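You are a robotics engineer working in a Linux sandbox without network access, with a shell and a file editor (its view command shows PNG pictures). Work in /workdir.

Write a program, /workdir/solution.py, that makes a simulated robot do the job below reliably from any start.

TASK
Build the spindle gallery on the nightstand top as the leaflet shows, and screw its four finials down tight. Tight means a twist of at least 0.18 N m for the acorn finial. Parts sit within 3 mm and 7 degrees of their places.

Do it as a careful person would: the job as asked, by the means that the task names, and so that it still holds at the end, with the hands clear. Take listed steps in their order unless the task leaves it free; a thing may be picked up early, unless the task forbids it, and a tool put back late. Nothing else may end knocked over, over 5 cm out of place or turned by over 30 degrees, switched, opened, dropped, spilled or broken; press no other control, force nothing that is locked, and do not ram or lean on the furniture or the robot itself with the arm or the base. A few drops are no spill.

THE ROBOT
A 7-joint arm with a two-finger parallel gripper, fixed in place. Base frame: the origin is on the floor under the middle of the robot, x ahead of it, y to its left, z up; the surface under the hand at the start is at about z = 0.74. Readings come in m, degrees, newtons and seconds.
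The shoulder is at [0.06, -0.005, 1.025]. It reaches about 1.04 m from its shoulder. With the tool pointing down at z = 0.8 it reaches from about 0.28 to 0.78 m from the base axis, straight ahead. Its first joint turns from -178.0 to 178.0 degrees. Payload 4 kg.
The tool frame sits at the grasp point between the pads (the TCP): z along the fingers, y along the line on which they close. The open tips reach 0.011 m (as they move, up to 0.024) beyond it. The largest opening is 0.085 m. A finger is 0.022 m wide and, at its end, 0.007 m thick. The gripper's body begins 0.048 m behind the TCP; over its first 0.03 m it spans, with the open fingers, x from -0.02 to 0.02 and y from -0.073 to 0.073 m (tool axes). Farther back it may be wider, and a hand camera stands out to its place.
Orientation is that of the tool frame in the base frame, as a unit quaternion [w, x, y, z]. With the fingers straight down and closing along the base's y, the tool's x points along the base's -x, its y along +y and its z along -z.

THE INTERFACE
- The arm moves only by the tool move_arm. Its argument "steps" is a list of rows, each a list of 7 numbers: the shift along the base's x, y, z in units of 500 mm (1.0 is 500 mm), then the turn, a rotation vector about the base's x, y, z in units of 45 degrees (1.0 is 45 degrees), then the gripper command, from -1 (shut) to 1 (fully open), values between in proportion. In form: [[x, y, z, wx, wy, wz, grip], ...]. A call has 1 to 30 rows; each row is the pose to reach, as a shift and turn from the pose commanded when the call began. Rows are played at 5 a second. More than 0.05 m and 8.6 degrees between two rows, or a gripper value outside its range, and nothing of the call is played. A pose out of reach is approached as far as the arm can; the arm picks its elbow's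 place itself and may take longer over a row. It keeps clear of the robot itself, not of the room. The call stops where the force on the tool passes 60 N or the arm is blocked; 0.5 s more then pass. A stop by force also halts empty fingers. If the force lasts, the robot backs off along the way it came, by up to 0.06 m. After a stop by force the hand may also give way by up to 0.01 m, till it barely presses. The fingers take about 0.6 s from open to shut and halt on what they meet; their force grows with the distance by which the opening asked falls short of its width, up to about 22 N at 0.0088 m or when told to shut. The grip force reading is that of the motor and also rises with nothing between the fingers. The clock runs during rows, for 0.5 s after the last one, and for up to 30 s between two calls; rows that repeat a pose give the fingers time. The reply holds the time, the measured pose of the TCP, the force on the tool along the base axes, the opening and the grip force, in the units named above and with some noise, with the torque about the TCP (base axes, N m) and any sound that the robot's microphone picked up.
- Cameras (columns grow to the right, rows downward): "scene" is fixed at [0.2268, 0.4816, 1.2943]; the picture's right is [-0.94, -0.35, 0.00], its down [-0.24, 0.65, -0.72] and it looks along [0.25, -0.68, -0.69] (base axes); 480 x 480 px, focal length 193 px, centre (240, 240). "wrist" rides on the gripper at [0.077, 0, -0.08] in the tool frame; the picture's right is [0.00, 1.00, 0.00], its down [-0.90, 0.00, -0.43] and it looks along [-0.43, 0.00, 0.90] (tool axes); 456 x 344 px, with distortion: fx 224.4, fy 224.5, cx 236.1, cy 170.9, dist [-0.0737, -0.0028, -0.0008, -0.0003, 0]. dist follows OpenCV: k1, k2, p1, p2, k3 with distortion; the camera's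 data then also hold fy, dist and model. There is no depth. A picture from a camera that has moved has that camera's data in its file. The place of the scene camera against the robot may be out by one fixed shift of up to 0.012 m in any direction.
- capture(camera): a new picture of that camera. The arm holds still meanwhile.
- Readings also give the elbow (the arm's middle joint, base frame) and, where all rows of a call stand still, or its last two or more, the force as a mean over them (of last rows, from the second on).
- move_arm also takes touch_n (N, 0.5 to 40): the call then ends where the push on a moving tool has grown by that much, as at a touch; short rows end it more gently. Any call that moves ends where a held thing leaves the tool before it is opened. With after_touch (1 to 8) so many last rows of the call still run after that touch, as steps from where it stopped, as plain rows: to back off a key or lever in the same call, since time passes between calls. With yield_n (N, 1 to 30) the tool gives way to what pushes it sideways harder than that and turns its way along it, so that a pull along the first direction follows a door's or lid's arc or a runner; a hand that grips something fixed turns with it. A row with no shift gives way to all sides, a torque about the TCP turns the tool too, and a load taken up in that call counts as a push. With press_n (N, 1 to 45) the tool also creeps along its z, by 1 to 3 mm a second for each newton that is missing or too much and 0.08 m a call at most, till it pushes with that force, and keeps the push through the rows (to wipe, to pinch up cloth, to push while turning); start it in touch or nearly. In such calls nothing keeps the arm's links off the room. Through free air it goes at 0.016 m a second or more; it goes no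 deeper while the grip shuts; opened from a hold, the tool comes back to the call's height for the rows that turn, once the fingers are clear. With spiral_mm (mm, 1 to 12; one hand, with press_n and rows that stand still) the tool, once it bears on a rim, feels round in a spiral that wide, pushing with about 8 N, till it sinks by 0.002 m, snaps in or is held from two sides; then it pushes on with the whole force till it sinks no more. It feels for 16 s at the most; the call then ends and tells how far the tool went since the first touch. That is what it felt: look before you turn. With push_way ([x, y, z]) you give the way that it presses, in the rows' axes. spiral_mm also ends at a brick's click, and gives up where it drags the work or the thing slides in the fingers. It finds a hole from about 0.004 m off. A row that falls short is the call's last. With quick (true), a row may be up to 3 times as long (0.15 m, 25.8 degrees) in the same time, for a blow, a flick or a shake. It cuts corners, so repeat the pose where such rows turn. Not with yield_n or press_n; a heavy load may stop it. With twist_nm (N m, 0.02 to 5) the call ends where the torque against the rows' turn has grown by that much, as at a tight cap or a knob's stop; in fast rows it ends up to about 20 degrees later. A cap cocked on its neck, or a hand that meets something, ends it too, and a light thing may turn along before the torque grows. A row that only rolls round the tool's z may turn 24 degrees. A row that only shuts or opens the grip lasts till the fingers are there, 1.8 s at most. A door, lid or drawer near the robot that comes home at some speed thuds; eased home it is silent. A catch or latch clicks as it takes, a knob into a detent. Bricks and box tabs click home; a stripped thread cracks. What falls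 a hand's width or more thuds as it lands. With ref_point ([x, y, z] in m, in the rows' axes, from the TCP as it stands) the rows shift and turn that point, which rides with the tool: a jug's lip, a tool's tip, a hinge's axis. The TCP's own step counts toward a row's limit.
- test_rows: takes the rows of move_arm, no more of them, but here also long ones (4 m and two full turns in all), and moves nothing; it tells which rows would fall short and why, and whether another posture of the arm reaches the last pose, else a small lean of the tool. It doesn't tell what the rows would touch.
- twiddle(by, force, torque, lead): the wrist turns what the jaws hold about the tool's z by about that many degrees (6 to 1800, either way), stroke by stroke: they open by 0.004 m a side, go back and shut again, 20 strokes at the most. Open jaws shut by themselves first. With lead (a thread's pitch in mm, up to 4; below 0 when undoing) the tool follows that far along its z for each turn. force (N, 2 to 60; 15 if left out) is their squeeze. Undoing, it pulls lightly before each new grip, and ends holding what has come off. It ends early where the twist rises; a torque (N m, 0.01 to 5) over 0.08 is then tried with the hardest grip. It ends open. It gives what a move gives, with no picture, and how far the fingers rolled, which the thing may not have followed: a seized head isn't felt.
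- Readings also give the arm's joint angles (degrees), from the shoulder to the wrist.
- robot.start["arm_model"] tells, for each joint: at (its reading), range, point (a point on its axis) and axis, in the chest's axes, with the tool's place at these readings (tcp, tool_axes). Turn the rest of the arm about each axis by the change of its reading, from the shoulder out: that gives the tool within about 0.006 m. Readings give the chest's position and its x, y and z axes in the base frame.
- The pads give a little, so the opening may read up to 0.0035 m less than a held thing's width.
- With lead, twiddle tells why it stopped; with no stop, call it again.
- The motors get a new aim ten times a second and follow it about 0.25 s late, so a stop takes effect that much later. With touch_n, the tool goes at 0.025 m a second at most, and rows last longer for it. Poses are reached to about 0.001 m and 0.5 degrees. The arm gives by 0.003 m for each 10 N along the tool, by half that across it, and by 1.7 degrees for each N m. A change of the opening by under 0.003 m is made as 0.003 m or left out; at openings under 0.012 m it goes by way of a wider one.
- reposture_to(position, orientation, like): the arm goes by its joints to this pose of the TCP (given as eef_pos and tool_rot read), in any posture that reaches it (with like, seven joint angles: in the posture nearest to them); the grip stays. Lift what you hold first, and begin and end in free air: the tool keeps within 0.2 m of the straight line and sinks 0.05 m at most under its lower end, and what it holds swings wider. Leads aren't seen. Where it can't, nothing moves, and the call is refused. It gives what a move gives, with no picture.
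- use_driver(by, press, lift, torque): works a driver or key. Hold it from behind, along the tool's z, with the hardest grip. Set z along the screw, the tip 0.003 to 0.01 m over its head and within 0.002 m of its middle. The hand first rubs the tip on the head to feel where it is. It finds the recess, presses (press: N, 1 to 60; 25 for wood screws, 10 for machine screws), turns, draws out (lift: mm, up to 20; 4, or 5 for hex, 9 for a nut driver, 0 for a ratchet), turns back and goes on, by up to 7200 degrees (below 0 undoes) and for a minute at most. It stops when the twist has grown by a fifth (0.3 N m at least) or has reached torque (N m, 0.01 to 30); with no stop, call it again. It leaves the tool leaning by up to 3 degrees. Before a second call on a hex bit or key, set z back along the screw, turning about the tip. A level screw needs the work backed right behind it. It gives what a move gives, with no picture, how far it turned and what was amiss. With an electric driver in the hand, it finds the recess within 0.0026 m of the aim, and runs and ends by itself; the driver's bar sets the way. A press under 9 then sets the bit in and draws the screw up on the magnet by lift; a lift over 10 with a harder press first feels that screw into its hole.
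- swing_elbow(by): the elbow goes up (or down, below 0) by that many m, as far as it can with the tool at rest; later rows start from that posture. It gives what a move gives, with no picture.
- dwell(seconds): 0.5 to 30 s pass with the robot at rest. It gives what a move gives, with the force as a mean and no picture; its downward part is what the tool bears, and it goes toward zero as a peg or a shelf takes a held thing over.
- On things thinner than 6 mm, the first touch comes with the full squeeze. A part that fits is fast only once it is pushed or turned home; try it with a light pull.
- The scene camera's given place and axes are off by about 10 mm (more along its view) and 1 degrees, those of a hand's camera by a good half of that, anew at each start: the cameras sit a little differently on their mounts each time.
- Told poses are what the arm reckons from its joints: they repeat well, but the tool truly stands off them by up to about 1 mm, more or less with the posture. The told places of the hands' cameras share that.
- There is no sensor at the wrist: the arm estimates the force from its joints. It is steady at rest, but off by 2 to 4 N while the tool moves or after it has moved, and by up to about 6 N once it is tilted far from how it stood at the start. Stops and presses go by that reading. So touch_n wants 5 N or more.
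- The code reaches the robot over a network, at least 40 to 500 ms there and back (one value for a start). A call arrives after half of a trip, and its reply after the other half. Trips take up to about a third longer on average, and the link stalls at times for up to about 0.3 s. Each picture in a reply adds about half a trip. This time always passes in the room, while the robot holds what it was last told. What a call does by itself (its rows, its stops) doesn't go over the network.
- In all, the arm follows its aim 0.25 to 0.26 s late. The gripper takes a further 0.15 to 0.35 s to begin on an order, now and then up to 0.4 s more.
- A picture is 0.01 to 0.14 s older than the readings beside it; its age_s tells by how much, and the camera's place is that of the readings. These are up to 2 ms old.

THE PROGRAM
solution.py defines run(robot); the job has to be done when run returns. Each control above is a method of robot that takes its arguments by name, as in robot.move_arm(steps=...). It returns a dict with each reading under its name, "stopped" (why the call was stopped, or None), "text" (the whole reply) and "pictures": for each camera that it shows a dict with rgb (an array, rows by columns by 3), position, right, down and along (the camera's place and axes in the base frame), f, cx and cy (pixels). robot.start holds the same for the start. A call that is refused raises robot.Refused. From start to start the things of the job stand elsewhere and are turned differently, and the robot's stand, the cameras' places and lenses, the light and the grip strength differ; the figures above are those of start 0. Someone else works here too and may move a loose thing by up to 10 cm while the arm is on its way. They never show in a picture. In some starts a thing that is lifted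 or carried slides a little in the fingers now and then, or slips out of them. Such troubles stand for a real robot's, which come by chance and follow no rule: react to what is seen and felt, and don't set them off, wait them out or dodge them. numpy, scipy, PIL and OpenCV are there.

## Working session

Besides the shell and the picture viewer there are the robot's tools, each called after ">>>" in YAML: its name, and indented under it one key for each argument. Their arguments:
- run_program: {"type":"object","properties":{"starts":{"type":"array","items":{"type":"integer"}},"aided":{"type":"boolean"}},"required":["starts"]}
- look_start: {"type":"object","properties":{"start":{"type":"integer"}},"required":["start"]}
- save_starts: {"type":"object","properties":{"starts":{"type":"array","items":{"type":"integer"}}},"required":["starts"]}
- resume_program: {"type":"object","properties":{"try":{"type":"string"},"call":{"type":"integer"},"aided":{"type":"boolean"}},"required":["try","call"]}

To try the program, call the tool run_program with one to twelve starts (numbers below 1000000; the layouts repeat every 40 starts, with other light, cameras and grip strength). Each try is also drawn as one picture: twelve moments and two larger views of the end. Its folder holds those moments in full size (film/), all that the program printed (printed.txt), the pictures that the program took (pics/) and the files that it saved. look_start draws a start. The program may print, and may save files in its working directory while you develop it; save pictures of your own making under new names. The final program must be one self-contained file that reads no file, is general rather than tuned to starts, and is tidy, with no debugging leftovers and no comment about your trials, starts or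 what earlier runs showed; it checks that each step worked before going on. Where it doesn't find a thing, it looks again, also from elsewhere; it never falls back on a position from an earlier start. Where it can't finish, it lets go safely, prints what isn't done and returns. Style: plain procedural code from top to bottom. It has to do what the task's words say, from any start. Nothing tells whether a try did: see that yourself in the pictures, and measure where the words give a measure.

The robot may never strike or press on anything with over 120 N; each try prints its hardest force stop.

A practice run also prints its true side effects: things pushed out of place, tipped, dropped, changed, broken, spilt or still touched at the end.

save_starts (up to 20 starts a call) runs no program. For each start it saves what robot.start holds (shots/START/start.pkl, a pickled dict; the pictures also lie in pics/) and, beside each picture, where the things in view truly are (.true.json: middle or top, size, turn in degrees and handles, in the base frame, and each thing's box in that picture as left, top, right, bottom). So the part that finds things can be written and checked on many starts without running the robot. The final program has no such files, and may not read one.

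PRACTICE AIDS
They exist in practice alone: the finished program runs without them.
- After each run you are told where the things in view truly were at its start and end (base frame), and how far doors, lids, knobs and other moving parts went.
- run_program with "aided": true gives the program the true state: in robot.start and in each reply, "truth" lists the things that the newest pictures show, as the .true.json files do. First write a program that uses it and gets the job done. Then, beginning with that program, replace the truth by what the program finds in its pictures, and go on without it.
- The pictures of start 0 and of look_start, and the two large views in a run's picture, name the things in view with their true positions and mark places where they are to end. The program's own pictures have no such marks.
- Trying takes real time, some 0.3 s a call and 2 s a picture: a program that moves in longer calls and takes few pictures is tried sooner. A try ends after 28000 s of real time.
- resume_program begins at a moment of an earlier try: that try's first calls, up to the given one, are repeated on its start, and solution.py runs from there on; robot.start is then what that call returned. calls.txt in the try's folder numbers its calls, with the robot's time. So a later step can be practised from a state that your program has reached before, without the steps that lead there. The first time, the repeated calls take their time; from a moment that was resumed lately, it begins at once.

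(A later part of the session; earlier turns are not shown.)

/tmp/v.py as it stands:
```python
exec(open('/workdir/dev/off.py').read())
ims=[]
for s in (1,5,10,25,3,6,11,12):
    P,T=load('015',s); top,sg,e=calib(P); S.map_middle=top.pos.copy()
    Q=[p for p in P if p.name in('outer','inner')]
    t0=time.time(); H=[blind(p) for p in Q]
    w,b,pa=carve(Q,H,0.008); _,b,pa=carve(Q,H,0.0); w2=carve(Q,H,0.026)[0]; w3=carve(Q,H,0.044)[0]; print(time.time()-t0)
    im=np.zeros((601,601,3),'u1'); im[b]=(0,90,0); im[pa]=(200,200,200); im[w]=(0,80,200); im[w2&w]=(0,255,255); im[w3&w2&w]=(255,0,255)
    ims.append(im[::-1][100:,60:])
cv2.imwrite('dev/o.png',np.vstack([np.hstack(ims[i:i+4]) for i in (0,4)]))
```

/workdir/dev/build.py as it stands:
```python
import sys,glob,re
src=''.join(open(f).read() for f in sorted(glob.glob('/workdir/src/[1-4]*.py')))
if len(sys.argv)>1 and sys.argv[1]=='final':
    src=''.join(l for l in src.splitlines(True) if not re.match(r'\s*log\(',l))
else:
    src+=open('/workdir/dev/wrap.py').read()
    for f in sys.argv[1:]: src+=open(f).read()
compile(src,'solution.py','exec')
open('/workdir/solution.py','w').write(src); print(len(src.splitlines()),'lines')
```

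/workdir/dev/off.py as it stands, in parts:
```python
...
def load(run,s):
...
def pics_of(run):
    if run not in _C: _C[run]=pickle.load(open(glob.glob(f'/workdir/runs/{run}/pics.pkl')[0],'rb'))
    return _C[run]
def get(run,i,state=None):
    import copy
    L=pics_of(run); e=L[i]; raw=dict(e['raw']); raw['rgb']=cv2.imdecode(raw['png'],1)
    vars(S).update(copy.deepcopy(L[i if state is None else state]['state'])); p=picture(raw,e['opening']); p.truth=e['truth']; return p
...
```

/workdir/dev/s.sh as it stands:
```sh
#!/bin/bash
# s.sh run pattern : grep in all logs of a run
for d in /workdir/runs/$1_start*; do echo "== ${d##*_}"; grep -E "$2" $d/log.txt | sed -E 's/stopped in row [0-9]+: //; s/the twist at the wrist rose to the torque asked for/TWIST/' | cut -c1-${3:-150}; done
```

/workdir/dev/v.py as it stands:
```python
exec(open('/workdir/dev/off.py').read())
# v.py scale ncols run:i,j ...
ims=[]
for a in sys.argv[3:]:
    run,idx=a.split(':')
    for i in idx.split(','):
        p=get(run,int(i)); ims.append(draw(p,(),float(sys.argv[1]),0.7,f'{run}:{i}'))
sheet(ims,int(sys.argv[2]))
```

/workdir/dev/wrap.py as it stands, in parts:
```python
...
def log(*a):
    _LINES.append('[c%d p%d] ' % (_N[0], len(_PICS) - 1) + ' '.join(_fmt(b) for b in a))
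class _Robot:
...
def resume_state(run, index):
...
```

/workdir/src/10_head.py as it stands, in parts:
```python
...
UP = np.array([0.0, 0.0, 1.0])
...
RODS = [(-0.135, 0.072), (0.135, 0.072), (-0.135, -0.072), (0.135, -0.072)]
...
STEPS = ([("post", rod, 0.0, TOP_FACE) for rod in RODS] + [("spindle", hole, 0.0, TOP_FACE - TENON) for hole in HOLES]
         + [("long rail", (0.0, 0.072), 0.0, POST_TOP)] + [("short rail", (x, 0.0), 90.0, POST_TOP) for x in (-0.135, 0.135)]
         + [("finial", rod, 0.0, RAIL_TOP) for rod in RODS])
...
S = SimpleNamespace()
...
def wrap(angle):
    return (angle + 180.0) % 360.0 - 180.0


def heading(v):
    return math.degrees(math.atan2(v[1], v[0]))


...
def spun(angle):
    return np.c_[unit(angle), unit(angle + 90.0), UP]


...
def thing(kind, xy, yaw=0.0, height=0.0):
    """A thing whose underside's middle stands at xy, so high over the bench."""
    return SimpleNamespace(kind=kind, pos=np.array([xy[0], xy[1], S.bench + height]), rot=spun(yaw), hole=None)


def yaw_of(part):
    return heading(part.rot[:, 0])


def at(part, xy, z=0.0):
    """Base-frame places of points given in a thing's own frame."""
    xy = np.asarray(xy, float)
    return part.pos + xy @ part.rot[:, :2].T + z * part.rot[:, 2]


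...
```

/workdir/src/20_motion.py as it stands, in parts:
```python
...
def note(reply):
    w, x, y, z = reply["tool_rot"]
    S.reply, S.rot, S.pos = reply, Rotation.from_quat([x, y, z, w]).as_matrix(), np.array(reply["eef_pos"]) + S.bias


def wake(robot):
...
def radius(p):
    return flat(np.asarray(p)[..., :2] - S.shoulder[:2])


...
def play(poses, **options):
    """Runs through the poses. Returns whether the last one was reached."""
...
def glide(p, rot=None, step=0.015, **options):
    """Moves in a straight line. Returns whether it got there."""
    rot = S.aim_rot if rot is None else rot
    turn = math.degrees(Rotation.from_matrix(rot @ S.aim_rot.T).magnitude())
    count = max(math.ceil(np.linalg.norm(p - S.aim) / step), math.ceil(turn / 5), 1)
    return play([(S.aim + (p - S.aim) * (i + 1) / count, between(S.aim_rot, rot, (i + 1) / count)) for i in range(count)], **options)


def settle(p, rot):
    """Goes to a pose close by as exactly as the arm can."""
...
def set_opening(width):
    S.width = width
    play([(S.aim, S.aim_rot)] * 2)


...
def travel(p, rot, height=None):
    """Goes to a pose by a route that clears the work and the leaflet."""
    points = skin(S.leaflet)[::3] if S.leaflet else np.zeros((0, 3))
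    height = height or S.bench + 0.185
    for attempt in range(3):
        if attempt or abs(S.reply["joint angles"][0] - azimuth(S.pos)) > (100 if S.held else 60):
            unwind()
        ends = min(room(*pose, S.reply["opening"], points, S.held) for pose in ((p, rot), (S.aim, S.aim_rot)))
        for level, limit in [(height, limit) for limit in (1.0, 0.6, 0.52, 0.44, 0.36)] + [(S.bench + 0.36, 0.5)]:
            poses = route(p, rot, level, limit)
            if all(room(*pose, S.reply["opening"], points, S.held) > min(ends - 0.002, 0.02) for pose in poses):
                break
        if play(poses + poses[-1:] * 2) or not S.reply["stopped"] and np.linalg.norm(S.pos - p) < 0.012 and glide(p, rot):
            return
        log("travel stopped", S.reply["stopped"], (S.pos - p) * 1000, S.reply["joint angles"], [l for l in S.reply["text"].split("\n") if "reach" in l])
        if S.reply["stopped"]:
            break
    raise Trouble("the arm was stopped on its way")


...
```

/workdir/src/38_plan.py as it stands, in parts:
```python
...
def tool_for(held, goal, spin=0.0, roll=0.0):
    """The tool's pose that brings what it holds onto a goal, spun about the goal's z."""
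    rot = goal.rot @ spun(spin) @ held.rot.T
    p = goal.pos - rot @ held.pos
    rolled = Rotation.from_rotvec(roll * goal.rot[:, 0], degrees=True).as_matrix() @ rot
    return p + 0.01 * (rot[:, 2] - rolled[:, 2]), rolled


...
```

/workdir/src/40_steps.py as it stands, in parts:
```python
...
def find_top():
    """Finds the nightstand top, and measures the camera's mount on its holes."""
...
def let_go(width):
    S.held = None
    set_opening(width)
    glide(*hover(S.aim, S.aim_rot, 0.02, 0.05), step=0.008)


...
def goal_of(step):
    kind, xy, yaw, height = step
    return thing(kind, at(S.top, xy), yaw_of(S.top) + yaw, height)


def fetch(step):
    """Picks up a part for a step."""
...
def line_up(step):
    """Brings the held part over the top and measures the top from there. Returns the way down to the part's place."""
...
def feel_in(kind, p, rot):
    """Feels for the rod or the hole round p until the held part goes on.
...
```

View /workdir/runs/024_start14/film.png

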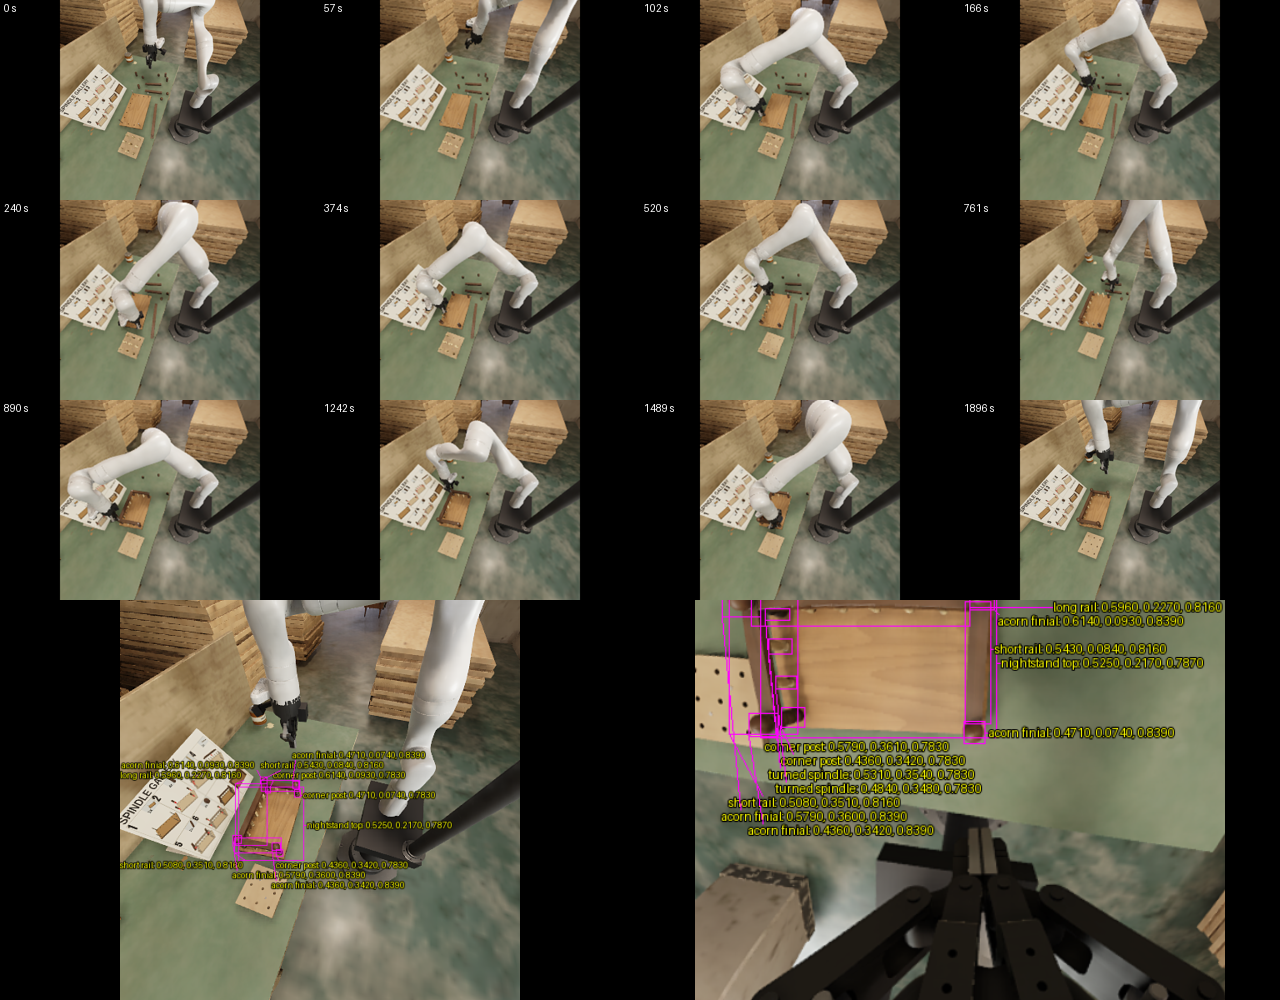

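```bash
cd /workdir && dev/s.sh 024 "TROUBLE|LOST|unw|travel stopped|SOUND|STOP|blocked|pull" 260 | grep -v "^\[c[02] p-1"; dev/s.sh 024 "twiddle" 120 | awk '{printf "%s%s", (/==/?"\n":""), $0 " | "} END{print ""}' | sed -E 's/\[c[0-9]+ p[0-9]+\] twiddle //g; s/ +/ /g'
```

```text
== start14
== start22
[c40 p18] unwind (27.8 3.3 -73.2 106.3 4 60.8 -2.9) [ 0.36 99.38  1.05 -0.09 11.99 -0.14]
[c41 p18] unwound (70.4 33 -58.6 62 27.9 98.3 -23.8) [ 0.48 99.41  1.12 -3.08 -0.08  0.09]
[c469 p68] pull [0.55 0.61 0.7  0.74] 0.709 [ -8.28 -30.91   0.  ]
[c473 p68] pulled [ -8.47 -31.13  -0.42] None (2.9 2.7 1) 0.0056
[c495 p78] pull [0.55 0.58 0.69 0.72] 0.709 [ 12.   -20.78   0.  ]
[c495 p78] unwind (27.9 3.8 -73.8 106.1 4.6 61.1 -3.6) [ 0.36 99.58  1.05 -0.11 11.76 -0.05]
[c496 p78] unwound (70.6 33.1 -58.7 62 28 98.3 -24.5) [ 0.48 99.59  1.12 -3.76 -0.08  0.09]
[c500 p78] pulled [ 10.27 -19.17   0.66] None (-0.6 2.8 1.4) 0.0056
[c520 p87] unwind (-9.1 4.2 -74.1 106.0 4.9 61.1 -3.7) [ 0.36 62.55  1.05  0.11 11.74  0.05]
[c522 p87] unwound (64.7 26.3 4.2 58.6 -1.9 95.2 1.3) [ 0.5  62.61  1.12 -0.19 -0.16 -0.04]
[c629 p99] TROUBLE a finial cannot be gripped
[c649 p109] TROUBLE a finial cannot be gripped
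[c649 p109] unwind (32.9 2 -65.4 106.4 2.4 60.8 -1.4) [ 0.36 97.74  1.05 -0.12 11.96 -0.21]
[c650 p109] unwound (69 32.5 -57.4 62.2 26.9 97.7 -21.6) [ 0.48 97.83  1.12 -1.67  0.18  0.31]
[c668 p118] unwind (-4 3.1 -68 106.1 3.6 61.1 -2.8) [ 0.36 62.56  1.05 -0.2  11.75 -0.06]
[c670 p118] unwound (64.2 26.3 3.3 58.7 -1.4 95.1 1.1) [ 0.5  62.6   1.12 -0.08 -0.1   0.06]
== start3
[c38 p17] unwind (-4.2 3.4 -73.3 106.2 4.4 61.1 -3.4) [ 0.36 67.08  1.05 -0.18 11.71 -0.21]
[c40 p17] unwound (65.4 26.5 -2.8 58.4 1.1 95.2 -0.6) [ 0.5  67.14  1.12  0.02  0.06  0.1 ]
[c161 p32] STOP the held thing left the tool
[c161 p32] LOST spindle [ 80.47 619.91 870.95] 0 336.2
[c161 p32] TROUBLE a spindle slipped out of the fingers
[c179 p41] unwind (-4.8 2.7 -72.6 106.4 3.1 60.9 -1.9) [ 0.36 66.91  1.05 -0.11 11.88  0.07]
[c181 p41] unwound (65.5 26.5 -2.4 58.4 1.1 95.2 -0.8) [ 0.5  66.96  1.12 -0.21 -0.16 -0.03]
[c205 p53] unwind (30.2 14.1 -87.4 109.2 29 40.9 -25.5) [  0.46 105.01   1.07   0.05  31.87   0.03]
[c206 p53] unwound (75.9 32.9 -59.3 62.4 28.3 98.3 -46.7) [  0.48 105.11   1.12 -25.66   0.1   -0.23]
[c208 p54] unwind (8.8 7.9 -77.2 109.1 15.8 37.9 -13.5) [ 0.46 79.96  1.07 -0.18 31.85  0.15]
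[c210 p54] unwound (80.9 26.4 1.9 58.5 -0.9 95.2 0.6) [ 0.5  80.07  1.12 -0.29 -0.09  0.07]
[c442 p86] TROUBLE no spindle is to be found
[c460 p95] unwind (-9.4 3.3 -77.9 106.7 4 60.4 -2.7) [ 0.36 66.99  1.05 -0.09 12.18 -0.04]
[c462 p95] unwound (65.5 26.6 -2.3 58.2 0.9 95.4 -0.7) [ 0.5  67.08  1.12 -0.18 -0.19  0.13]
[c486 p107] unwind (29.6 15.1 -89 109.5 30.9 41.3 -27.5) [  0.46 105.02   1.07  -0.12  32.02   0.17]
[c487 p107] unwound (75.8 33.3 -60 62.1 28.9 98.6 -48.7) [  0.48 105.1    1.12 -27.28   0.11  -0.23]
[c489 p108] unwind (6.2 9.2 -81 109.4 18.5 38.3 -16.2) [ 0.46 79.97  1.07 -0.49 31.89  0.4 ]
[c491 p108] unwound (80.8 26.4 1.9 58.4 -1.1 95.3 0.9) [ 0.5  80.07  1.12 -0.05 -0.1   0.24]
[c507 p116] TROUBLE no spindle is to be found
[c525 p125] unwind (-5.3 3.1 -74 106.4 4.1 60.8 -3.2) [ 0.36 67.    1.05 -0.29 11.93 -0.19]
[c527 p125] unwound (65.1 26.7 -3.3 58.2 1.4 95.4 -1) [ 0.5  67.1   1.12 -0.2  -0.35  0.09]
[c551 p137] unwind (29.9 14.6 -88.3 109.5 30.5 40.9 -27.1) [  0.46 105.04   1.07  -0.05  32.08  -0.04]
[c552 p137] unwound (75.7 33.3 -60 62.1 28.7 98.7 -48.3) [  0.48 105.11   1.12 -27.03  -0.07  -0.09]
[c554 p138] unwind (7.1 8.6 -79.7 109.4 17.8 38 -15.6) [ 0.46 79.92  1.07 -0.34 32.03  0.12]
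[c556 p138] unwound (80.8 26.2 1.9 58.8 -0.8 94.9 0.6) [ 0.5  80.    1.12 -0.22  0.09 -0.07]
[c572 p146] TROUBLE no spindle is to be found
== start6
[c496 p67] pull [0.6  0.6  0.74 0.74] 0.708 [  8.28 -30.91   0.  ]
[c500 p67] pulled [  7.08 -29.19  -0.36] None (-2.1 2.6 1.7) 0.0056
[c522 p77] pull [0.59 0.58 0.73 0.73] 0.708 [-32.   0.   0.]
[c526 p77] pulled [-28.11  -0.67   0.19] None (2.3 0.9 1.4) 0.0056
[c548 p87] pull [0.57 0.57 0.71 0.71] 0.708 [ 4.   -6.93  0.  ]
[c552 p87] pulled [ 2.18 -4.25  0.01] None (-3.6 2.8 3.4) 0.0056
[c574 p97] pull [0.57 0.57 0.71 0.71] 0.708 [-13.86   8.     0.  ]
[c578 p97] pulled [-11.83   6.74   0.04] None (3.8 -0.7 0.1) 0.0056
== start9
[c517 p70] TROUBLE a finial does not come tight
[c668 p93] TROUBLE a finial does not go on

== start14 | [-0.1 0.6 8.17] None -153.5 900.0 6 | [0.4 1.4 7.07] None -153.5 900.0 6 | [-0.2 0.9 6.27] TWIST -16.6 563.0 6 | [-0.8 0. 0.47] TWIST -17.6 2 2 | [0.3 0. 4.45] None -167.0 860.0 6 | [0.6 0.9 2.65] None -167.2 900.0 6 | [0.4 0.5 2.05] TWIST -15.1 399.0 5 | [ 0.3 0.4 -0.05] TWIST -23.8 2 2 | [-1.3 0.7 3.52] None -42.2 900.0 6 | [-0.5 2.1 1.92] None -175.1 880.0 6 | [-1. 2.1 1.42] TWIST -22.5 399.0 5 | [-1.3 1.3 0.82] TWIST -25.9 1 2 | [0.1 0.2 3.3] None -147.5 900.0 6 | [1.4 0.5 1.7] None -148.5 900.0 6 | [0.4 0.7 1.2] TWIST -121.4 352.0 4 | [-0.5 0.2 0.4] TWIST -122.7 1 2 | 
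== start22 | [ 0.4 -0.6 4.72] None -167.7 780.0 5 | [-0.1 -0.2 3.22] None -168.6 720.0 5 | [ 0.2 -1.1 2.32] TWIST -83.9 656.0 6 | [ 0.2 -0.6 0.12] TWIST -88.5 2 2 | [ 0.6 -0.6 3.46] None -66.6 900.0 6 | [0.6 0.2 2.76] None -171.0 840.0 6 | [0.3 0.2 1.46] TWIST -29.8 424.0 5 | [ 0.4 0.2 -0.14] TWIST -34.8 1 2 | [-0.1 -1.4 4.41] None -156.1 890.0 6 | [ 0.5 -2.1 2.51] None -156.7 900.0 6 | [ 1. -1.6 1.01] TWIST -14.2 373.0 5 | [ 0.6 -0.8 -0.19] TWIST -17.3 1 2 | [0.2 0.2 2.61] None -161.6 870.0 6 | [-0.4 -0.3 1.01] None -152.0 710.0 5 | [-0.8 0.4 0.71] TWIST 12.8 604.0 6 | [-0.4 -0.2 -0.29] TWIST 8.9 2 2 | 
== start3 | 
== start6 | [-0.5 -0.9 4.25] None -166.2 780.0 5 | [-0.7 -0.4 1.75] None -165.7 900.0 6 | [-0.6 -0.7 0.25] TWIST -76.1 476.0 5 | [-0.6 -0.5 0.35] TWIST -80.2 2 2 | [-0.06 0.02 0.4 ] None -63.2 900.0 6 | [-1.06 -0.58 -1.7 ] None -174.6 850.0 7 | [-0.46 -0.38 -1.6 ] TWIST -29.2 361.0 7 | [-0.06 -0.18 -0.3 ] TWIST -30.1 2 2 | [-1.4 -2.1 3.07] None -155.6 890.0 6 | [-1.5 -3.6 1.67] None -155.1 720.0 5 | [-1.3 -3.6 -0.23] TWIST -13.7 553.0 6 | [ 0.8 -1.1 0.17] TWIST -17.7 2 2 | [-0.5 0.5 3.76] None -159.0 870.0 6 | [-1.6 0.2 1.46] None -159.0 900.0 6 | [-1.9 0.8 1.16] TWIST 17.2 399.0 5 | [-0.6 0.4 -0.14] TWIST 16.5 2 2 | 
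== start9 | [ 0.5 -0.2 2.41] None -163.5 900.0 6 | [0.2 1.4 1.51] None -163.7 900.0 6 | [-1.1 0.2 0.31] TWIST -20.5 373.0 5 | [-1.6 1.9 -0.89] None -99.8 610.0 8 | [-0.4 -3.1 -0.89] TWIST -95.2 335.0 8 | [ 0.2 -2.8 -0.99] None 6.8 557.0 7 | [ 2. -3.7 -2.69] None -77.8 845.0 7 | 
```

```bash
cd /workdir && sed -n 503,518p runs/024_start9/calls.txt; sed -i 's/> (100 if S.held else 60):/> 95:/' src/20_motion.py; cat > dev/x2.py <<'E'

def run(robot):
    wake(robot); S.width=S.reply['opening']
    def tw(**k):
        note(robot.twiddle(**k)); S.aim,S.aim_rot,S.width=S.pos,S.rot,S.reply['opening']
        print(k,'|',' ; '.join(l for l in S.reply['text'].split('\n') if not l.startswith(('chest','elbow','tool_rot','joint'))))
    print(robot.start['text'])
    p=S.pos
    tw(by=900, force=15, torque=0.25, lead=1.0)
    settle(p,S.aim_rot)
    tw(by=200, force=40, torque=0.25, lead=1.0)
    settle(p,S.aim_rot)
    set_opening(0.0); print(S.reply['opening'],S.reply['grip_force'],S.reply['moment'])
    for i in range(8):
        glide(S.aim,spun(-2)@S.aim_rot); print(i,S.reply['moment'],S.reply['wrist_force'],S.reply['joint angles'][6])
    set_opening(0.04)
E
python3 dev/build.py dev/x2.py
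```

```text
503 942.6 s move_arm
504 945.5 s move_arm
505 1008.0 s twiddle
506 1080.6 s twiddle
507 1129.4 s twiddle
508 1130.2 s move_arm
509 1131.0 s move_arm
510 1204.0 s twiddle
511 1280.2 s twiddle
512 1281.0 s move_arm
513 1281.8 s move_arm
514 1282.6 s move_arm
515 1283.4 s move_arm
516 1356.7 s twiddle
517 1439.0 s twiddle
518 1444.7 s move_arm
1272 lines
```

>>> resume_program:
  try: "024_start9"
  call: 509

```text
start 9: the program ran to its end; ended at 1206 s after 17 calls; force stops 0; side effects: none; picture: runs/025_start9/film.png
truly, at the start (base frame, m): nightstand top middle [0.479, 0.21, 0.787], turned -97.0 degrees; corner post middle [0.403, -0.32, 0.765], turned -31.0 degrees; corner post middle [0.355, -0.186, 0.765], turned 169.0 degrees; corner post middle [0.501, 0.015, 0.765], turned 99.0 degrees; corner post middle [0.372, -0.143, 0.765], turned 171.0 degrees; turned spindle middle [0.345, 0.43, 0.783], turned -90.0 degrees; turned spindle middle [0.39, 0.475, 0.783], turned -90.0 degrees; turned spindle middle [0.39, 0.43, 0.783], turned -90.0 degrees; turned spindle middle [0.435, 0.52, 0.783], turned -90.0 degrees; turned spindle middle [0.435, 0.475, 0.783], turned -90.0 degrees; turned spindle middle [0.435, 0.43, 0.783], turned -90.0 degrees; long rail middle [0.303, 0.242, 0.748], turned 101.0 degrees; short rail middle [0.353, 0.0, 0.748], turned -4.0 degrees; short rail middle [0.574, -0.123, 0.748], turned -14.0 degrees; acorn finial middle [0.619, -0.212, 0.755], turned -59.0 degrees; acorn finial middle [0.4, -0.213, 0.755], turned -75.0 degrees
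truly, at the end (base frame, m): nightstand top middle [0.48, 0.211, 0.787], turned -97.0 degrees; corner post middle [0.392, 0.086, 0.783], turned -139.0 degrees; corner post middle [0.425, 0.354, 0.783], turned -148.0 degrees; corner post middle [0.568, 0.336, 0.783], turned 178.0 degrees; turned spindle middle [0.52, 0.342, 0.783], turned -106.0 degrees; turned spindle middle [0.551, 0.202, 0.783], turned -106.0 degrees; turned spindle middle [0.562, 0.292, 0.783], turned -97.0 degrees; turned spindle middle [0.557, 0.247, 0.783], turned -106.0 degrees; turned spindle middle [0.473, 0.348, 0.783], turned -97.0 degrees; turned spindle middle [0.546, 0.158, 0.783], turned -106.0 degrees; long rail middle [0.551, 0.202, 0.816], turned 83.0 degrees; short rail middle [0.497, 0.345, 0.816], turned -7.0 degrees; short rail middle [0.463, 0.077, 0.816], turned -7.0 degrees; acorn finial middle [0.619, -0.212, 0.755], turned -59.0 degrees; acorn finial middle [0.4, -0.213, 0.755], turned -75.0 degrees; acorn finial middle [0.568, 0.336, 0.839], turned -31.0 degrees
clock: 1131.0
eef_pos: [0.5672, 0.3371, 0.8513]
tool_rot: [0.008, 0.991, 0.136, 0.006]
wrist_force: [-2.4, -1.5, -0.6]
moment: [0.03, -0.19, 0.12]
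opening: 0.0384
grip_force: 0.0
joint angles: [32.8, 50.4, -2.7, 64.7, 3.5, 64.9, -20.5]
elbow: [0.3349, 0.171, 1.2931]
joints allow a turn about the tool's z of: [180.0, -220.0]
chest position: [0.0, -0.0001, 1.0248]
chest axes: [[1.0, 0.0, 0.0], [0.0, 1.0, 0.0], [0.0, 0.0, 1.0]]
{'by': 900, 'force': 15, 'torque': 0.25, 'lead': 1.0} | clock: 1171.3 ; eef_pos: [0.5671, 0.3366, 0.8507] ; wrist_force: [-0.7, -0.3, -2.4] ; mean force: [-0.87, -0.25, -2.37] ; moment: [-0.03, 0.16, 0.26] ; opening: 0.0384 ; grip_force: 0.0 ; fingers rolled: 272.0 ; strokes: 5 ; stopped: the twist at the wrist rose to the torque asked for
{'by': 200, 'force': 40, 'torque': 0.25, 'lead': 1.0} | clock: 1196.6 ; eef_pos: [0.5674, 0.3362, 0.8511] ; wrist_force: [-2.0, -1.2, -0.9] ; mean force: [-2.06, -1.21, -0.85] ; moment: [0.06, -0.27, 0.19] ; opening: 0.0388 ; grip_force: 0.0 ; fingers rolled: 200.0 ; strokes: 3
0.0257 21.5 [0.03, -0.27, 0.16]
0 [-0.01, -0.26, 0.19] [-2.3, -1.2, -2.3] -67.3
1 [0.0, -0.29, 0.15] [-1.7, -1.0, -2.7] -69.1
2 [-0.05, -0.26, 0.17] [-1.3, -1.2, -2.9] -70.7
3 [-0.07, -0.31, 0.23] [-2.2, -1.3, -2.0] -72.3
4 [-0.11, -0.17, 0.27] [-1.8, -0.8, -1.4] -73.9
5 [0.04, -0.14, 0.37] [-1.5, -1.5, -1.5] -75.7
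6 [-0.06, -0.11, 0.36] [-1.5, -0.6, -1.2] -77.4
7 [-0.01, -0.13, 0.36] [-1.9, -1.8, -0.9] -79.2
```

```bash
cd /workdir && cat > dev/x2.py <<'E'

def run(robot):
    wake(robot); S.width=S.reply['opening']
    def tw(**k):
        note(robot.twiddle(**k)); S.aim,S.aim_rot,S.width=S.pos,S.rot,S.reply['opening']
        print(k,'|',S.reply['fingers rolled'],S.reply['strokes'],S.reply['stopped'])
    def yaw():
        r=robot.capture(camera='wrist')
        return [(t['yaw'],t['centre'][2]) for t in r['truth'] if 'finial' in t['name'] and t['centre'][2]>0.8],[(t['yaw']) for t in r['truth'] if 'top' in t['name']]
    def roll(n,step):
        out=[]
        for i in range(n):
            glide(S.aim,spun(step)@S.aim_rot); out.append(S.reply['moment'][2])
        print('  roll',step,'opening',S.reply['opening'],S.reply['grip_force'],out,yaw())
    p=S.pos; print(yaw())
    roll(8,-3); roll(8,3)
    set_opening(0.0); print(yaw()); roll(14,-3); set_opening(0.038); print(S.reply['moment'],yaw())
    roll(14,3)
    glide(p-0.003*UP); set_opening(0.0); roll(14,-3); set_opening(0.038); print(S.reply['moment'],yaw())
    roll(14,3)
    tw(by=100, force=60, torque=0.25, lead=1.0); print(yaw())
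    glide(p); tw(by=100, force=30, torque=0.2, lead=1.0); print(yaw())
    glide(p); set_opening(0.0); roll(14,3); set_opening(0.038); print(S.reply['moment'],yaw())
E
python3 dev/build.py dev/x2.py
```

```text
1279 lines
```

>>> resume_program:
  try: "024_start9"
  call: 509
  aided: true

```text
start 9: the program ran to its end; ended at 1258 s after 111 calls; force stops 0; side effects: none; picture: runs/026_start9/film.png
truly, at the start (base frame, m): nightstand top middle [0.479, 0.21, 0.787], turned -97.0 degrees; corner post middle [0.403, -0.32, 0.765], turned -31.0 degrees; corner post middle [0.355, -0.186, 0.765], turned 169.0 degrees; corner post middle [0.501, 0.015, 0.765], turned 99.0 degrees; corner post middle [0.372, -0.143, 0.765], turned 171.0 degrees; turned spindle middle [0.345, 0.43, 0.783], turned -90.0 degrees; turned spindle middle [0.39, 0.475, 0.783], turned -90.0 degrees; turned spindle middle [0.39, 0.43, 0.783], turned -90.0 degrees; turned spindle middle [0.435, 0.52, 0.783], turned -90.0 degrees; turned spindle middle [0.435, 0.475, 0.783], turned -90.0 degrees; turned spindle middle [0.435, 0.43, 0.783], turned -90.0 degrees; long rail middle [0.303, 0.242, 0.748], turned 101.0 degrees; short rail middle [0.353, 0.0, 0.748], turned -4.0 degrees; short rail middle [0.574, -0.123, 0.748], turned -14.0 degrees; acorn finial middle [0.619, -0.212, 0.755], turned -59.0 degrees; acorn finial middle [0.4, -0.213, 0.755], turned -75.0 degrees
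truly, at the end (base frame, m): nightstand top middle [0.48, 0.212, 0.787], turned -97.0 degrees; corner post middle [0.392, 0.086, 0.783], turned -139.0 degrees; corner post middle [0.425, 0.355, 0.783], turned -148.0 degrees; corner post middle [0.568, 0.337, 0.783], turned 178.0 degrees; turned spindle middle [0.521, 0.343, 0.783], turned -106.0 degrees; turned spindle middle [0.473, 0.348, 0.783], turned -97.0 degrees; long rail middle [0.551, 0.203, 0.816], turned 83.0 degrees; short rail middle [0.497, 0.346, 0.816], turned -7.0 degrees; short rail middle [0.463, 0.078, 0.816], turned -7.0 degrees; acorn finial middle [0.619, -0.212, 0.755], turned -59.0 degrees; acorn finial middle [0.4, -0.213, 0.755], turned -75.0 degrees; acorn finial middle [0.568, 0.337, 0.839], turned -30.0 degrees; leaflet middle [0.751, 0.291, 0.873], turned -90.0 degrees
([(-27.0, 0.839)], [-97.0])
  roll -3 opening 0.0384 0.0 [0.11, 0.06, 0.18, 0.12, 0.13, 0.13, 0.13, 0.13] ([], [-97.0])
  roll 3 opening 0.0384 0.1 [0.15, 0.16, 0.14, 0.08, 0.08, 0.08, 0.08, 0.1] ([(-27.0, 0.839)], [-97.0])
([], [-97.0])
  roll -3 opening 0.026 20.7 [0.39, 0.21, 0.14, 0.19, 0.16, 0.27, 0.21, 0.15, 0.23, 0.31, 0.34, 0.4, 0.3, 0.23] ([(-29.0, 0.839)], [-97.0])
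[0.14, -0.06, 0.14] ([(-29.0, 0.839)], [-97.0])
  roll 3 opening 0.0381 0.0 [0.24, 0.19, 0.17, 0.19, 0.21, 0.23, 0.26, 0.31, 0.25, 0.18, 0.16, 0.19, 0.18, 0.23] ([(-29.0, 0.839)], [-97.0])
  roll -3 opening 0.026 21.1 [0.41, 0.36, 0.3, 0.34, 0.36, 0.28, 0.21, 0.21, 0.22, 0.36, 0.43, 0.34, 0.3, 0.29] ([(-30.0, 0.839)], [-97.0])
[0.15, -0.37, 0.13] ([(-30.0, 0.839)], [-97.0])
  roll 3 opening 0.0381 0.1 [0.06, 0.1, 0.11, 0.13, 0.18, 0.19, 0.2, 0.25, 0.22, 0.22, 0.2, 0.29, 0.34, 0.23] ([(-30.0, 0.839)], [-97.0])
{'by': 100, 'force': 60, 'torque': 0.25, 'lead': 1.0} | 100.0 4 None
([(-30.0, 0.839)], [-97.0])
{'by': 100, 'force': 30, 'torque': 0.2, 'lead': 1.0} | 100.0 2 None
([(-31.0, 0.839)], [-97.0])
  roll 3 opening 0.0257 20.4 [0.05, 0.1, 0.14, 0.24, 0.23, 0.17, 0.09, 0.16, 0.15, 0.15, 0.13, 0.2, 0.13, 0.13] ([(-30.0, 0.839)], [-97.0])
[0.07, -0.22, 0.13] ([(-30.0, 0.839)], [-97.0])
```

```bash
cd /workdir && cat > dev/x2.py <<'E'

def run(robot):
    robot=_Robot(robot); wake(robot); S.width=S.reply['opening']
    resume_state('024_start9',70); find_top(); S.held=None; S.width=S.reply['opening']
    def tw(**k):
        note(robot.twiddle(**k)); S.aim,S.aim_rot,S.width=S.pos,S.rot,S.reply['opening']
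        print(k,'|',S.reply['fingers rolled'],S.reply['strokes'],S.reply['stopped'],yaw())
    def yaw():
        r=robot.capture(camera='wrist')
        return [(t['yaw'],t['centre'][2]) for t in r['truth'] if 'finial' in t['name'] and t['centre'][2]>0.8],[(t['yaw']) for t in r['truth'] if 'top' in t['name']]
    def roll(n,step):
        out=[]
        for i in range(n):
            glide(S.aim,spun(step)@S.aim_rot); out.append(S.reply['moment'][2])
        print('  roll',step,'opening',S.reply['opening'],S.reply['grip_force'],out,yaw())
    p=S.pos
    let_go(0.04); print(yaw()); glide(p,step=0.005)
    tw(by=100, force=15, torque=0.25, lead=1.0)
    let_go(0.04)
    k,xy,y,h=STEPS[16]; S.built.append(thing(k,xy,y,h-S.bench))
    try:
        step=STEPS[17]; fetch(step); way=line_up(step); p,rot=tool_for(S.held,goal_of(step),way.spin); feel_in('finial',p,rot); S.held=None
        seat=np.r_[S.aim[:2],p[2]]
        for _ in range(4):
            tw(by=900, force=15, torque=0.25, lead=1.0)
            if S.reply['stopped']: break
        settle(seat,S.aim_rot); tw(by=100, force=15, torque=0.25, lead=1.0)
        settle(seat,S.aim_rot); set_opening(0.0); roll(12,-1.5); set_opening(0.04); roll(4,1.5)
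    except Exception: print(traceback.format_exc())
    open('log.txt', 'w').write('\n'.join(_LINES) + '\n')
E
python3 dev/build.py dev/x2.py
```

```text
1286 lines
```

>>> resume_program:
  try: "024_start9"
  call: 509
  aided: true

```text
start 9: the program ran to its end; ended at 1398 s after 62 calls; force stops 0; side effects: none; picture: runs/027_start9/film.png
truly, at the start (base frame, m): nightstand top middle [0.479, 0.21, 0.787], turned -97.0 degrees; corner post middle [0.403, -0.32, 0.765], turned -31.0 degrees; corner post middle [0.355, -0.186, 0.765], turned 169.0 degrees; corner post middle [0.501, 0.015, 0.765], turned 99.0 degrees; corner post middle [0.372, -0.143, 0.765], turned 171.0 degrees; turned spindle middle [0.345, 0.43, 0.783], turned -90.0 degrees; turned spindle middle [0.39, 0.475, 0.783], turned -90.0 degrees; turned spindle middle [0.39, 0.43, 0.783], turned -90.0 degrees; turned spindle middle [0.435, 0.52, 0.783], turned -90.0 degrees; turned spindle middle [0.435, 0.475, 0.783], turned -90.0 degrees; turned spindle middle [0.435, 0.43, 0.783], turned -90.0 degrees; long rail middle [0.303, 0.242, 0.748], turned 101.0 degrees; short rail middle [0.353, 0.0, 0.748], turned -4.0 degrees; short rail middle [0.574, -0.123, 0.748], turned -14.0 degrees; acorn finial middle [0.619, -0.212, 0.755], turned -59.0 degrees; acorn finial middle [0.4, -0.213, 0.755], turned -75.0 degrees
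truly, at the end (base frame, m): nightstand top middle [0.479, 0.211, 0.787], turned -97.0 degrees; corner post middle [0.391, 0.086, 0.783], turned -140.0 degrees; corner post middle [0.533, 0.067, 0.783], turned 142.0 degrees; corner post middle [0.425, 0.354, 0.783], turned -148.0 degrees; turned spindle middle [0.486, 0.074, 0.783], turned -127.0 degrees; turned spindle middle [0.438, 0.08, 0.783], turned -127.0 degrees; turned spindle middle [0.473, 0.348, 0.783], turned -97.0 degrees; long rail middle [0.551, 0.202, 0.816], turned 82.0 degrees; short rail middle [0.497, 0.345, 0.816], turned -7.0 degrees; short rail middle [0.462, 0.077, 0.816], turned -7.0 degrees; acorn finial middle [0.619, -0.212, 0.755], turned -59.0 degrees; acorn finial middle [0.533, 0.068, 0.839], turned -122.0 degrees; acorn finial middle [0.568, 0.335, 0.839], turned -29.0 degrees; acorn finial middle [0.628, -0.001, 0.755], turned -20.0 degrees; leaflet middle [0.751, 0.291, 0.873], turned -90.0 degrees
([], [-97.0])
{'by': 100, 'force': 15, 'torque': 0.25, 'lead': 1.0} | 100.0 2 None ([(-28.0, 0.839)], [-97.0])
{'by': 900, 'force': 15, 'torque': 0.25, 'lead': 1.0} | 860.0 6 None ([(118.0, 0.843)], [-97.0])
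{'by': 900, 'force': 15, 'torque': 0.25, 'lead': 1.0} | 900.0 6 None ([(-62.0, 0.84)], [-97.0])
{'by': 900, 'force': 15, 'torque': 0.25, 'lead': 1.0} | 399.0 5 the twist at the wrist rose to the torque asked for ([], [-97.0])
{'by': 100, 'force': 15, 'torque': 0.25, 'lead': 1.0} | 100.0 2 None ([(-122.0, 0.839)], [-97.0])
  roll -1.5 opening 0.0252 21.1 [0.26, 0.31, 0.31, 0.3, 0.31, 0.3, 0.27, 0.28, 0.23, 0.15, 0.25, 0.31] ([(-122.0, 0.839)], [-97.0])
  roll 1.5 opening 0.0405 0.0 [0.21, 0.28, 0.28, 0.2] ([(-122.0, 0.839), (-29.0, 0.839)], [-97.0])
```

```bash
cd /workdir && cat > dev/x2.py <<'E'

def run(robot):
    robot=_Robot(robot); wake(robot); S.width=S.reply['opening']
    p,rot=S.pos,S.rot
    def tw(**k):
        note(robot.twiddle(**k)); S.aim,S.aim_rot,S.width=S.pos,S.rot,S.reply['opening']
        return '%d%s'%(S.reply['fingers rolled'],'*' if S.reply['stopped'] else '')
    for dz in (0,-0.002,0.004):
        for t in (0.1,0.14,0.18,0.22):
            out=[]
            for i in range(2):
                glide(p+dz*UP,rot); out.append(tw(by=30,force=22,torque=t,lead=1.0))
            print('twiddle',dz,t,out)
    for t in (0.1,0.15,0.2,0.25):
        out=[]
        for step in (1,4,12):
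            glide(p,rot); set_opening(0.0); y=heading(S.rot[:,0]); r0=S.aim_rot
            play([(S.aim,spun(-step*(i+1))@r0) for i in range(min(30,48//step))],twist_nm=t)
            out.append((step,round(wrap(heading(S.rot[:,0])-y),1),'*' if S.reply['stopped'] else '',S.reply['moment'][2])); set_opening(0.038)
        print('roll',t,out)
E
python3 dev/build.py dev/x2.py; python3 - <<'E'
import pickle,glob
for f in sorted(glob.glob('runs/01[45]*/log.pkl')):
    L=pickle.load(open(f,'rb')); print(f,max((l[2].get('grip_force',0),l[2].get('opening')) for l in L))
E
```

```text
1276 lines
runs/014_start1/log.pkl (0.1, 0.0851)
runs/014_start10/log.pkl (0.2, 0.0852)
runs/014_start25/log.pkl (0.2, 0.0852)
runs/014_start5/log.pkl (0.2, 0.0853)
runs/015_start1/log.pkl (0.1, 0.0851)
runs/015_start10/log.pkl (0.2, 0.0852)
runs/015_start11/log.pkl (0.2, 0.0853)
runs/015_start12/log.pkl (0.1, 0.0852)
runs/015_start25/log.pkl (0.2, 0.0852)
runs/015_start3/log.pkl (0.1, 0.0851)
runs/015_start5/log.pkl (0.2, 0.0853)
runs/015_start6/log.pkl (0.1, 0.0853)
```

>>> resume_program:
  try: "024_start9"
  call: 509
  aided: true

```text
start 9: the program ran to its end; ended at 1490 s after 96 calls; force stops 0; side effects: none; picture: runs/028_start9/film.png
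truly, at the start (base frame, m): nightstand top middle [0.479, 0.21, 0.787], turned -97.0 degrees; corner post middle [0.403, -0.32, 0.765], turned -31.0 degrees; corner post middle [0.355, -0.186, 0.765], turned 169.0 degrees; corner post middle [0.501, 0.015, 0.765], turned 99.0 degrees; corner post middle [0.372, -0.143, 0.765], turned 171.0 degrees; turned spindle middle [0.345, 0.43, 0.783], turned -90.0 degrees; turned spindle middle [0.39, 0.475, 0.783], turned -90.0 degrees; turned spindle middle [0.39, 0.43, 0.783], turned -90.0 degrees; turned spindle middle [0.435, 0.52, 0.783], turned -90.0 degrees; turned spindle middle [0.435, 0.475, 0.783], turned -90.0 degrees; turned spindle middle [0.435, 0.43, 0.783], turned -90.0 degrees; long rail middle [0.303, 0.242, 0.748], turned 101.0 degrees; short rail middle [0.353, 0.0, 0.748], turned -4.0 degrees; short rail middle [0.574, -0.123, 0.748], turned -14.0 degrees; acorn finial middle [0.619, -0.212, 0.755], turned -59.0 degrees; acorn finial middle [0.4, -0.213, 0.755], turned -75.0 degrees
truly, at the end (base frame, m): nightstand top middle [0.481, 0.212, 0.787], turned -97.0 degrees; corner post middle [0.393, 0.086, 0.783], turned -139.0 degrees; corner post middle [0.536, 0.069, 0.783], turned 142.0 degrees; corner post middle [0.569, 0.337, 0.783], turned 178.0 degrees; turned spindle middle [0.553, 0.203, 0.783], turned -106.0 degrees; turned spindle middle [0.564, 0.292, 0.783], turned -97.0 degrees; turned spindle middle [0.489, 0.075, 0.783], turned -126.0 degrees; turned spindle middle [0.541, 0.114, 0.783], turned -97.0 degrees; turned spindle middle [0.558, 0.248, 0.783], turned -106.0 degrees; turned spindle middle [0.441, 0.081, 0.783], turned -126.0 degrees; turned spindle middle [0.547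, 0.158, 0.783], turned -106.0 degrees; long rail middle [0.553, 0.203, 0.816], turned 83.0 degrees; short rail middle [0.498, 0.346, 0.816], turned -7.0 degrees; short rail middle [0.465, 0.078, 0.816], turned -7.0 degrees; acorn finial middle [0.619, -0.212, 0.755], turned -59.0 degrees; acorn finial middle [0.4, -0.213, 0.755], turned -75.0 degrees
twiddle 0 0.1 ['0*', '0*']
twiddle 0 0.14 ['0*', '1*']
twiddle 0 0.18 ['30', '1*']
twiddle 0 0.22 ['1*', '1*']
twiddle -0.002 0.1 ['0*', '0*']
twiddle -0.002 0.14 ['0*', '0*']
twiddle -0.002 0.18 ['1*', '1*']
twiddle -0.002 0.22 ['1*', '1*']
twiddle 0.004 0.1 ['0*', '1*']
twiddle 0.004 0.14 ['2*', '2*']
twiddle 0.004 0.18 ['1*', '1*']
twiddle 0.004 0.22 ['30', '2*']
roll 0.1 [(1, -1.0, '*', 0.14), (4, -1.2, '*', 0.17), (12, -1.2, '*', 0.16)]
roll 0.15 [(1, -1.3, '*', 0.08), (4, -1.3, '*', 0.15), (12, -2.2, '*', 0.14)]
roll 0.2 [(1, -3.2, '*', 0.2), (4, -3.1, '*', 0.23), (12, -3.5, '*', 0.26)]
roll 0.25 [(1, -6.2, '*', 0.35), (4, -48.1, '', 0.25), (12, -7.1, '*', 0.11)]
```

```bash
cd /workdir && cat > dev/t16.py <<'E'
exec(open('/workdir/dev/off.py').read())
run='024_start22'
for i in (99,109,119):
    p=get(run,i,min(i+1,len(pics_of(run))-1)); S.surface=pics_of(run)[i]['surface']
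    print(i,len(S.built),[(q.kind,q.pos[:2],round(radius(q.pos),3)) for q in S.loose],S.leaflet.pos,yaw_of(S.leaflet),S.top.pos,radius(at(S.top,RODS)))
E
python3 dev/t16.py; grep -A12 "c62[0-9] p99.*STEP" runs/024_start22/log.txt | cut -c1-150; grep -A14 "c649 p109. TROUBLE" runs/024_start22/log.txt | cut -c1-150; python3 dev/v.py 1 3 024_start22:103,104,107
```

```text
99 19 [] [0.53 0.76 0.74] -53.28627691360431 [0.34 0.54 0.74] [0.54 0.57 0.68 0.7 ]
109 19 [] [0.53 0.76 0.74] -53.44790956554444 [0.34 0.54 0.74] [0.54 0.57 0.68 0.7 ]
119 19 [] [0.53 0.76 0.74] -53.46800919353582 [0.34 0.54 0.74] [0.54 0.57 0.68 0.7 ]
[c629 p99] STEP (finial (0.135 -0.072) 0 0.084) 1703.1
[c629 p99] TROUBLE a finial cannot be gripped
[c649 p109] leaflet 0.824
[c649 p109] found finial [1022.67  379.04] 0.727
[c649 p109] survey {'post': 0, 'spindle': 0, 'long rail': 0, 'short rail': 0, 'finial': 0}
[c649 p109] TROUBLE a finial cannot be gripped
[c649 p109] unwind (32.9 2 -65.4 106.4 2.4 60.8 -1.4) [ 0.36 97.74  1.05 -0.12 11.96 -0.21]
[c650 p109] unwound (69 32.5 -57.4 62.2 26.9 97.7 -21.6) [ 0.48 97.83  1.12 -1.67  0.18  0.31]
[c668 p118] unwind (-4 3.1 -68 106.1 3.6 61.1 -2.8) [ 0.36 62.56  1.05 -0.2  11.75 -0.06]
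[c670 p118] unwound (64.2 26.3 3.3 58.7 -1.4 95.1 1.1) [ 0.5  62.6   1.12 -0.08 -0.1   0.06]
[c672 p119] leaflet 0.823
[c672 p119] found finial [727.49 388.54] 0.698
[c672 p119] survey {'post': 0, 'spindle': 0, 'long rail': 0, 'short rail': 0, 'finial': 0}
[c649 p109] TROUBLE a finial cannot be gripped
[c649 p109] unwind (32.9 2 -65.4 106.4 2.4 60.8 -1.4) [ 0.36 97.74  1.05 -0.12 11.96 -0.21]
[c650 p109] unwound (69 32.5 -57.4 62.2 26.9 97.7 -21.6) [ 0.48 97.83  1.12 -1.67  0.18  0.31]
[c668 p118] unwind (-4 3.1 -68 106.1 3.6 61.1 -2.8) [ 0.36 62.56  1.05 -0.2  11.75 -0.06]
[c670 p118] unwound (64.2 26.3 3.3 58.7 -1.4 95.1 1.1) [ 0.5  62.6   1.12 -0.08 -0.1   0.06]
[c672 p119] leaflet 0.823
[c672 p119] found finial [727.49 388.54] 0.698
[c672 p119] survey {'post': 0, 'spindle': 0, 'long rail': 0, 'short rail': 0, 'finial': 0}
[c675 p120] sight finial 0.971 0.453 [-1.5  0.8] 0
[c679 p120] gripped finial 0.138 30 0 0.04 0.0256 [ 0.28 -0.13  0.01] 1798.1
[c688 p122] sight finial 0.95 0.369 [0.44 0.11] 0
[c695 p122] gripped finial 1 0 0 0.04 0.0256 [-0.48 -0.06  0.04] 1824.6
[c700 p124] sight top 1 0.2 [-1.42 -0.78] -0.225
[c704 p124] probe [0. 0.] [-0.16  0.28 -4.79] stopped in row 9: TOUCH (2.4 0.3 1)
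[c705 p124] twiddle [0.2  0.2  2.61] None -161.6 870.0 6
```

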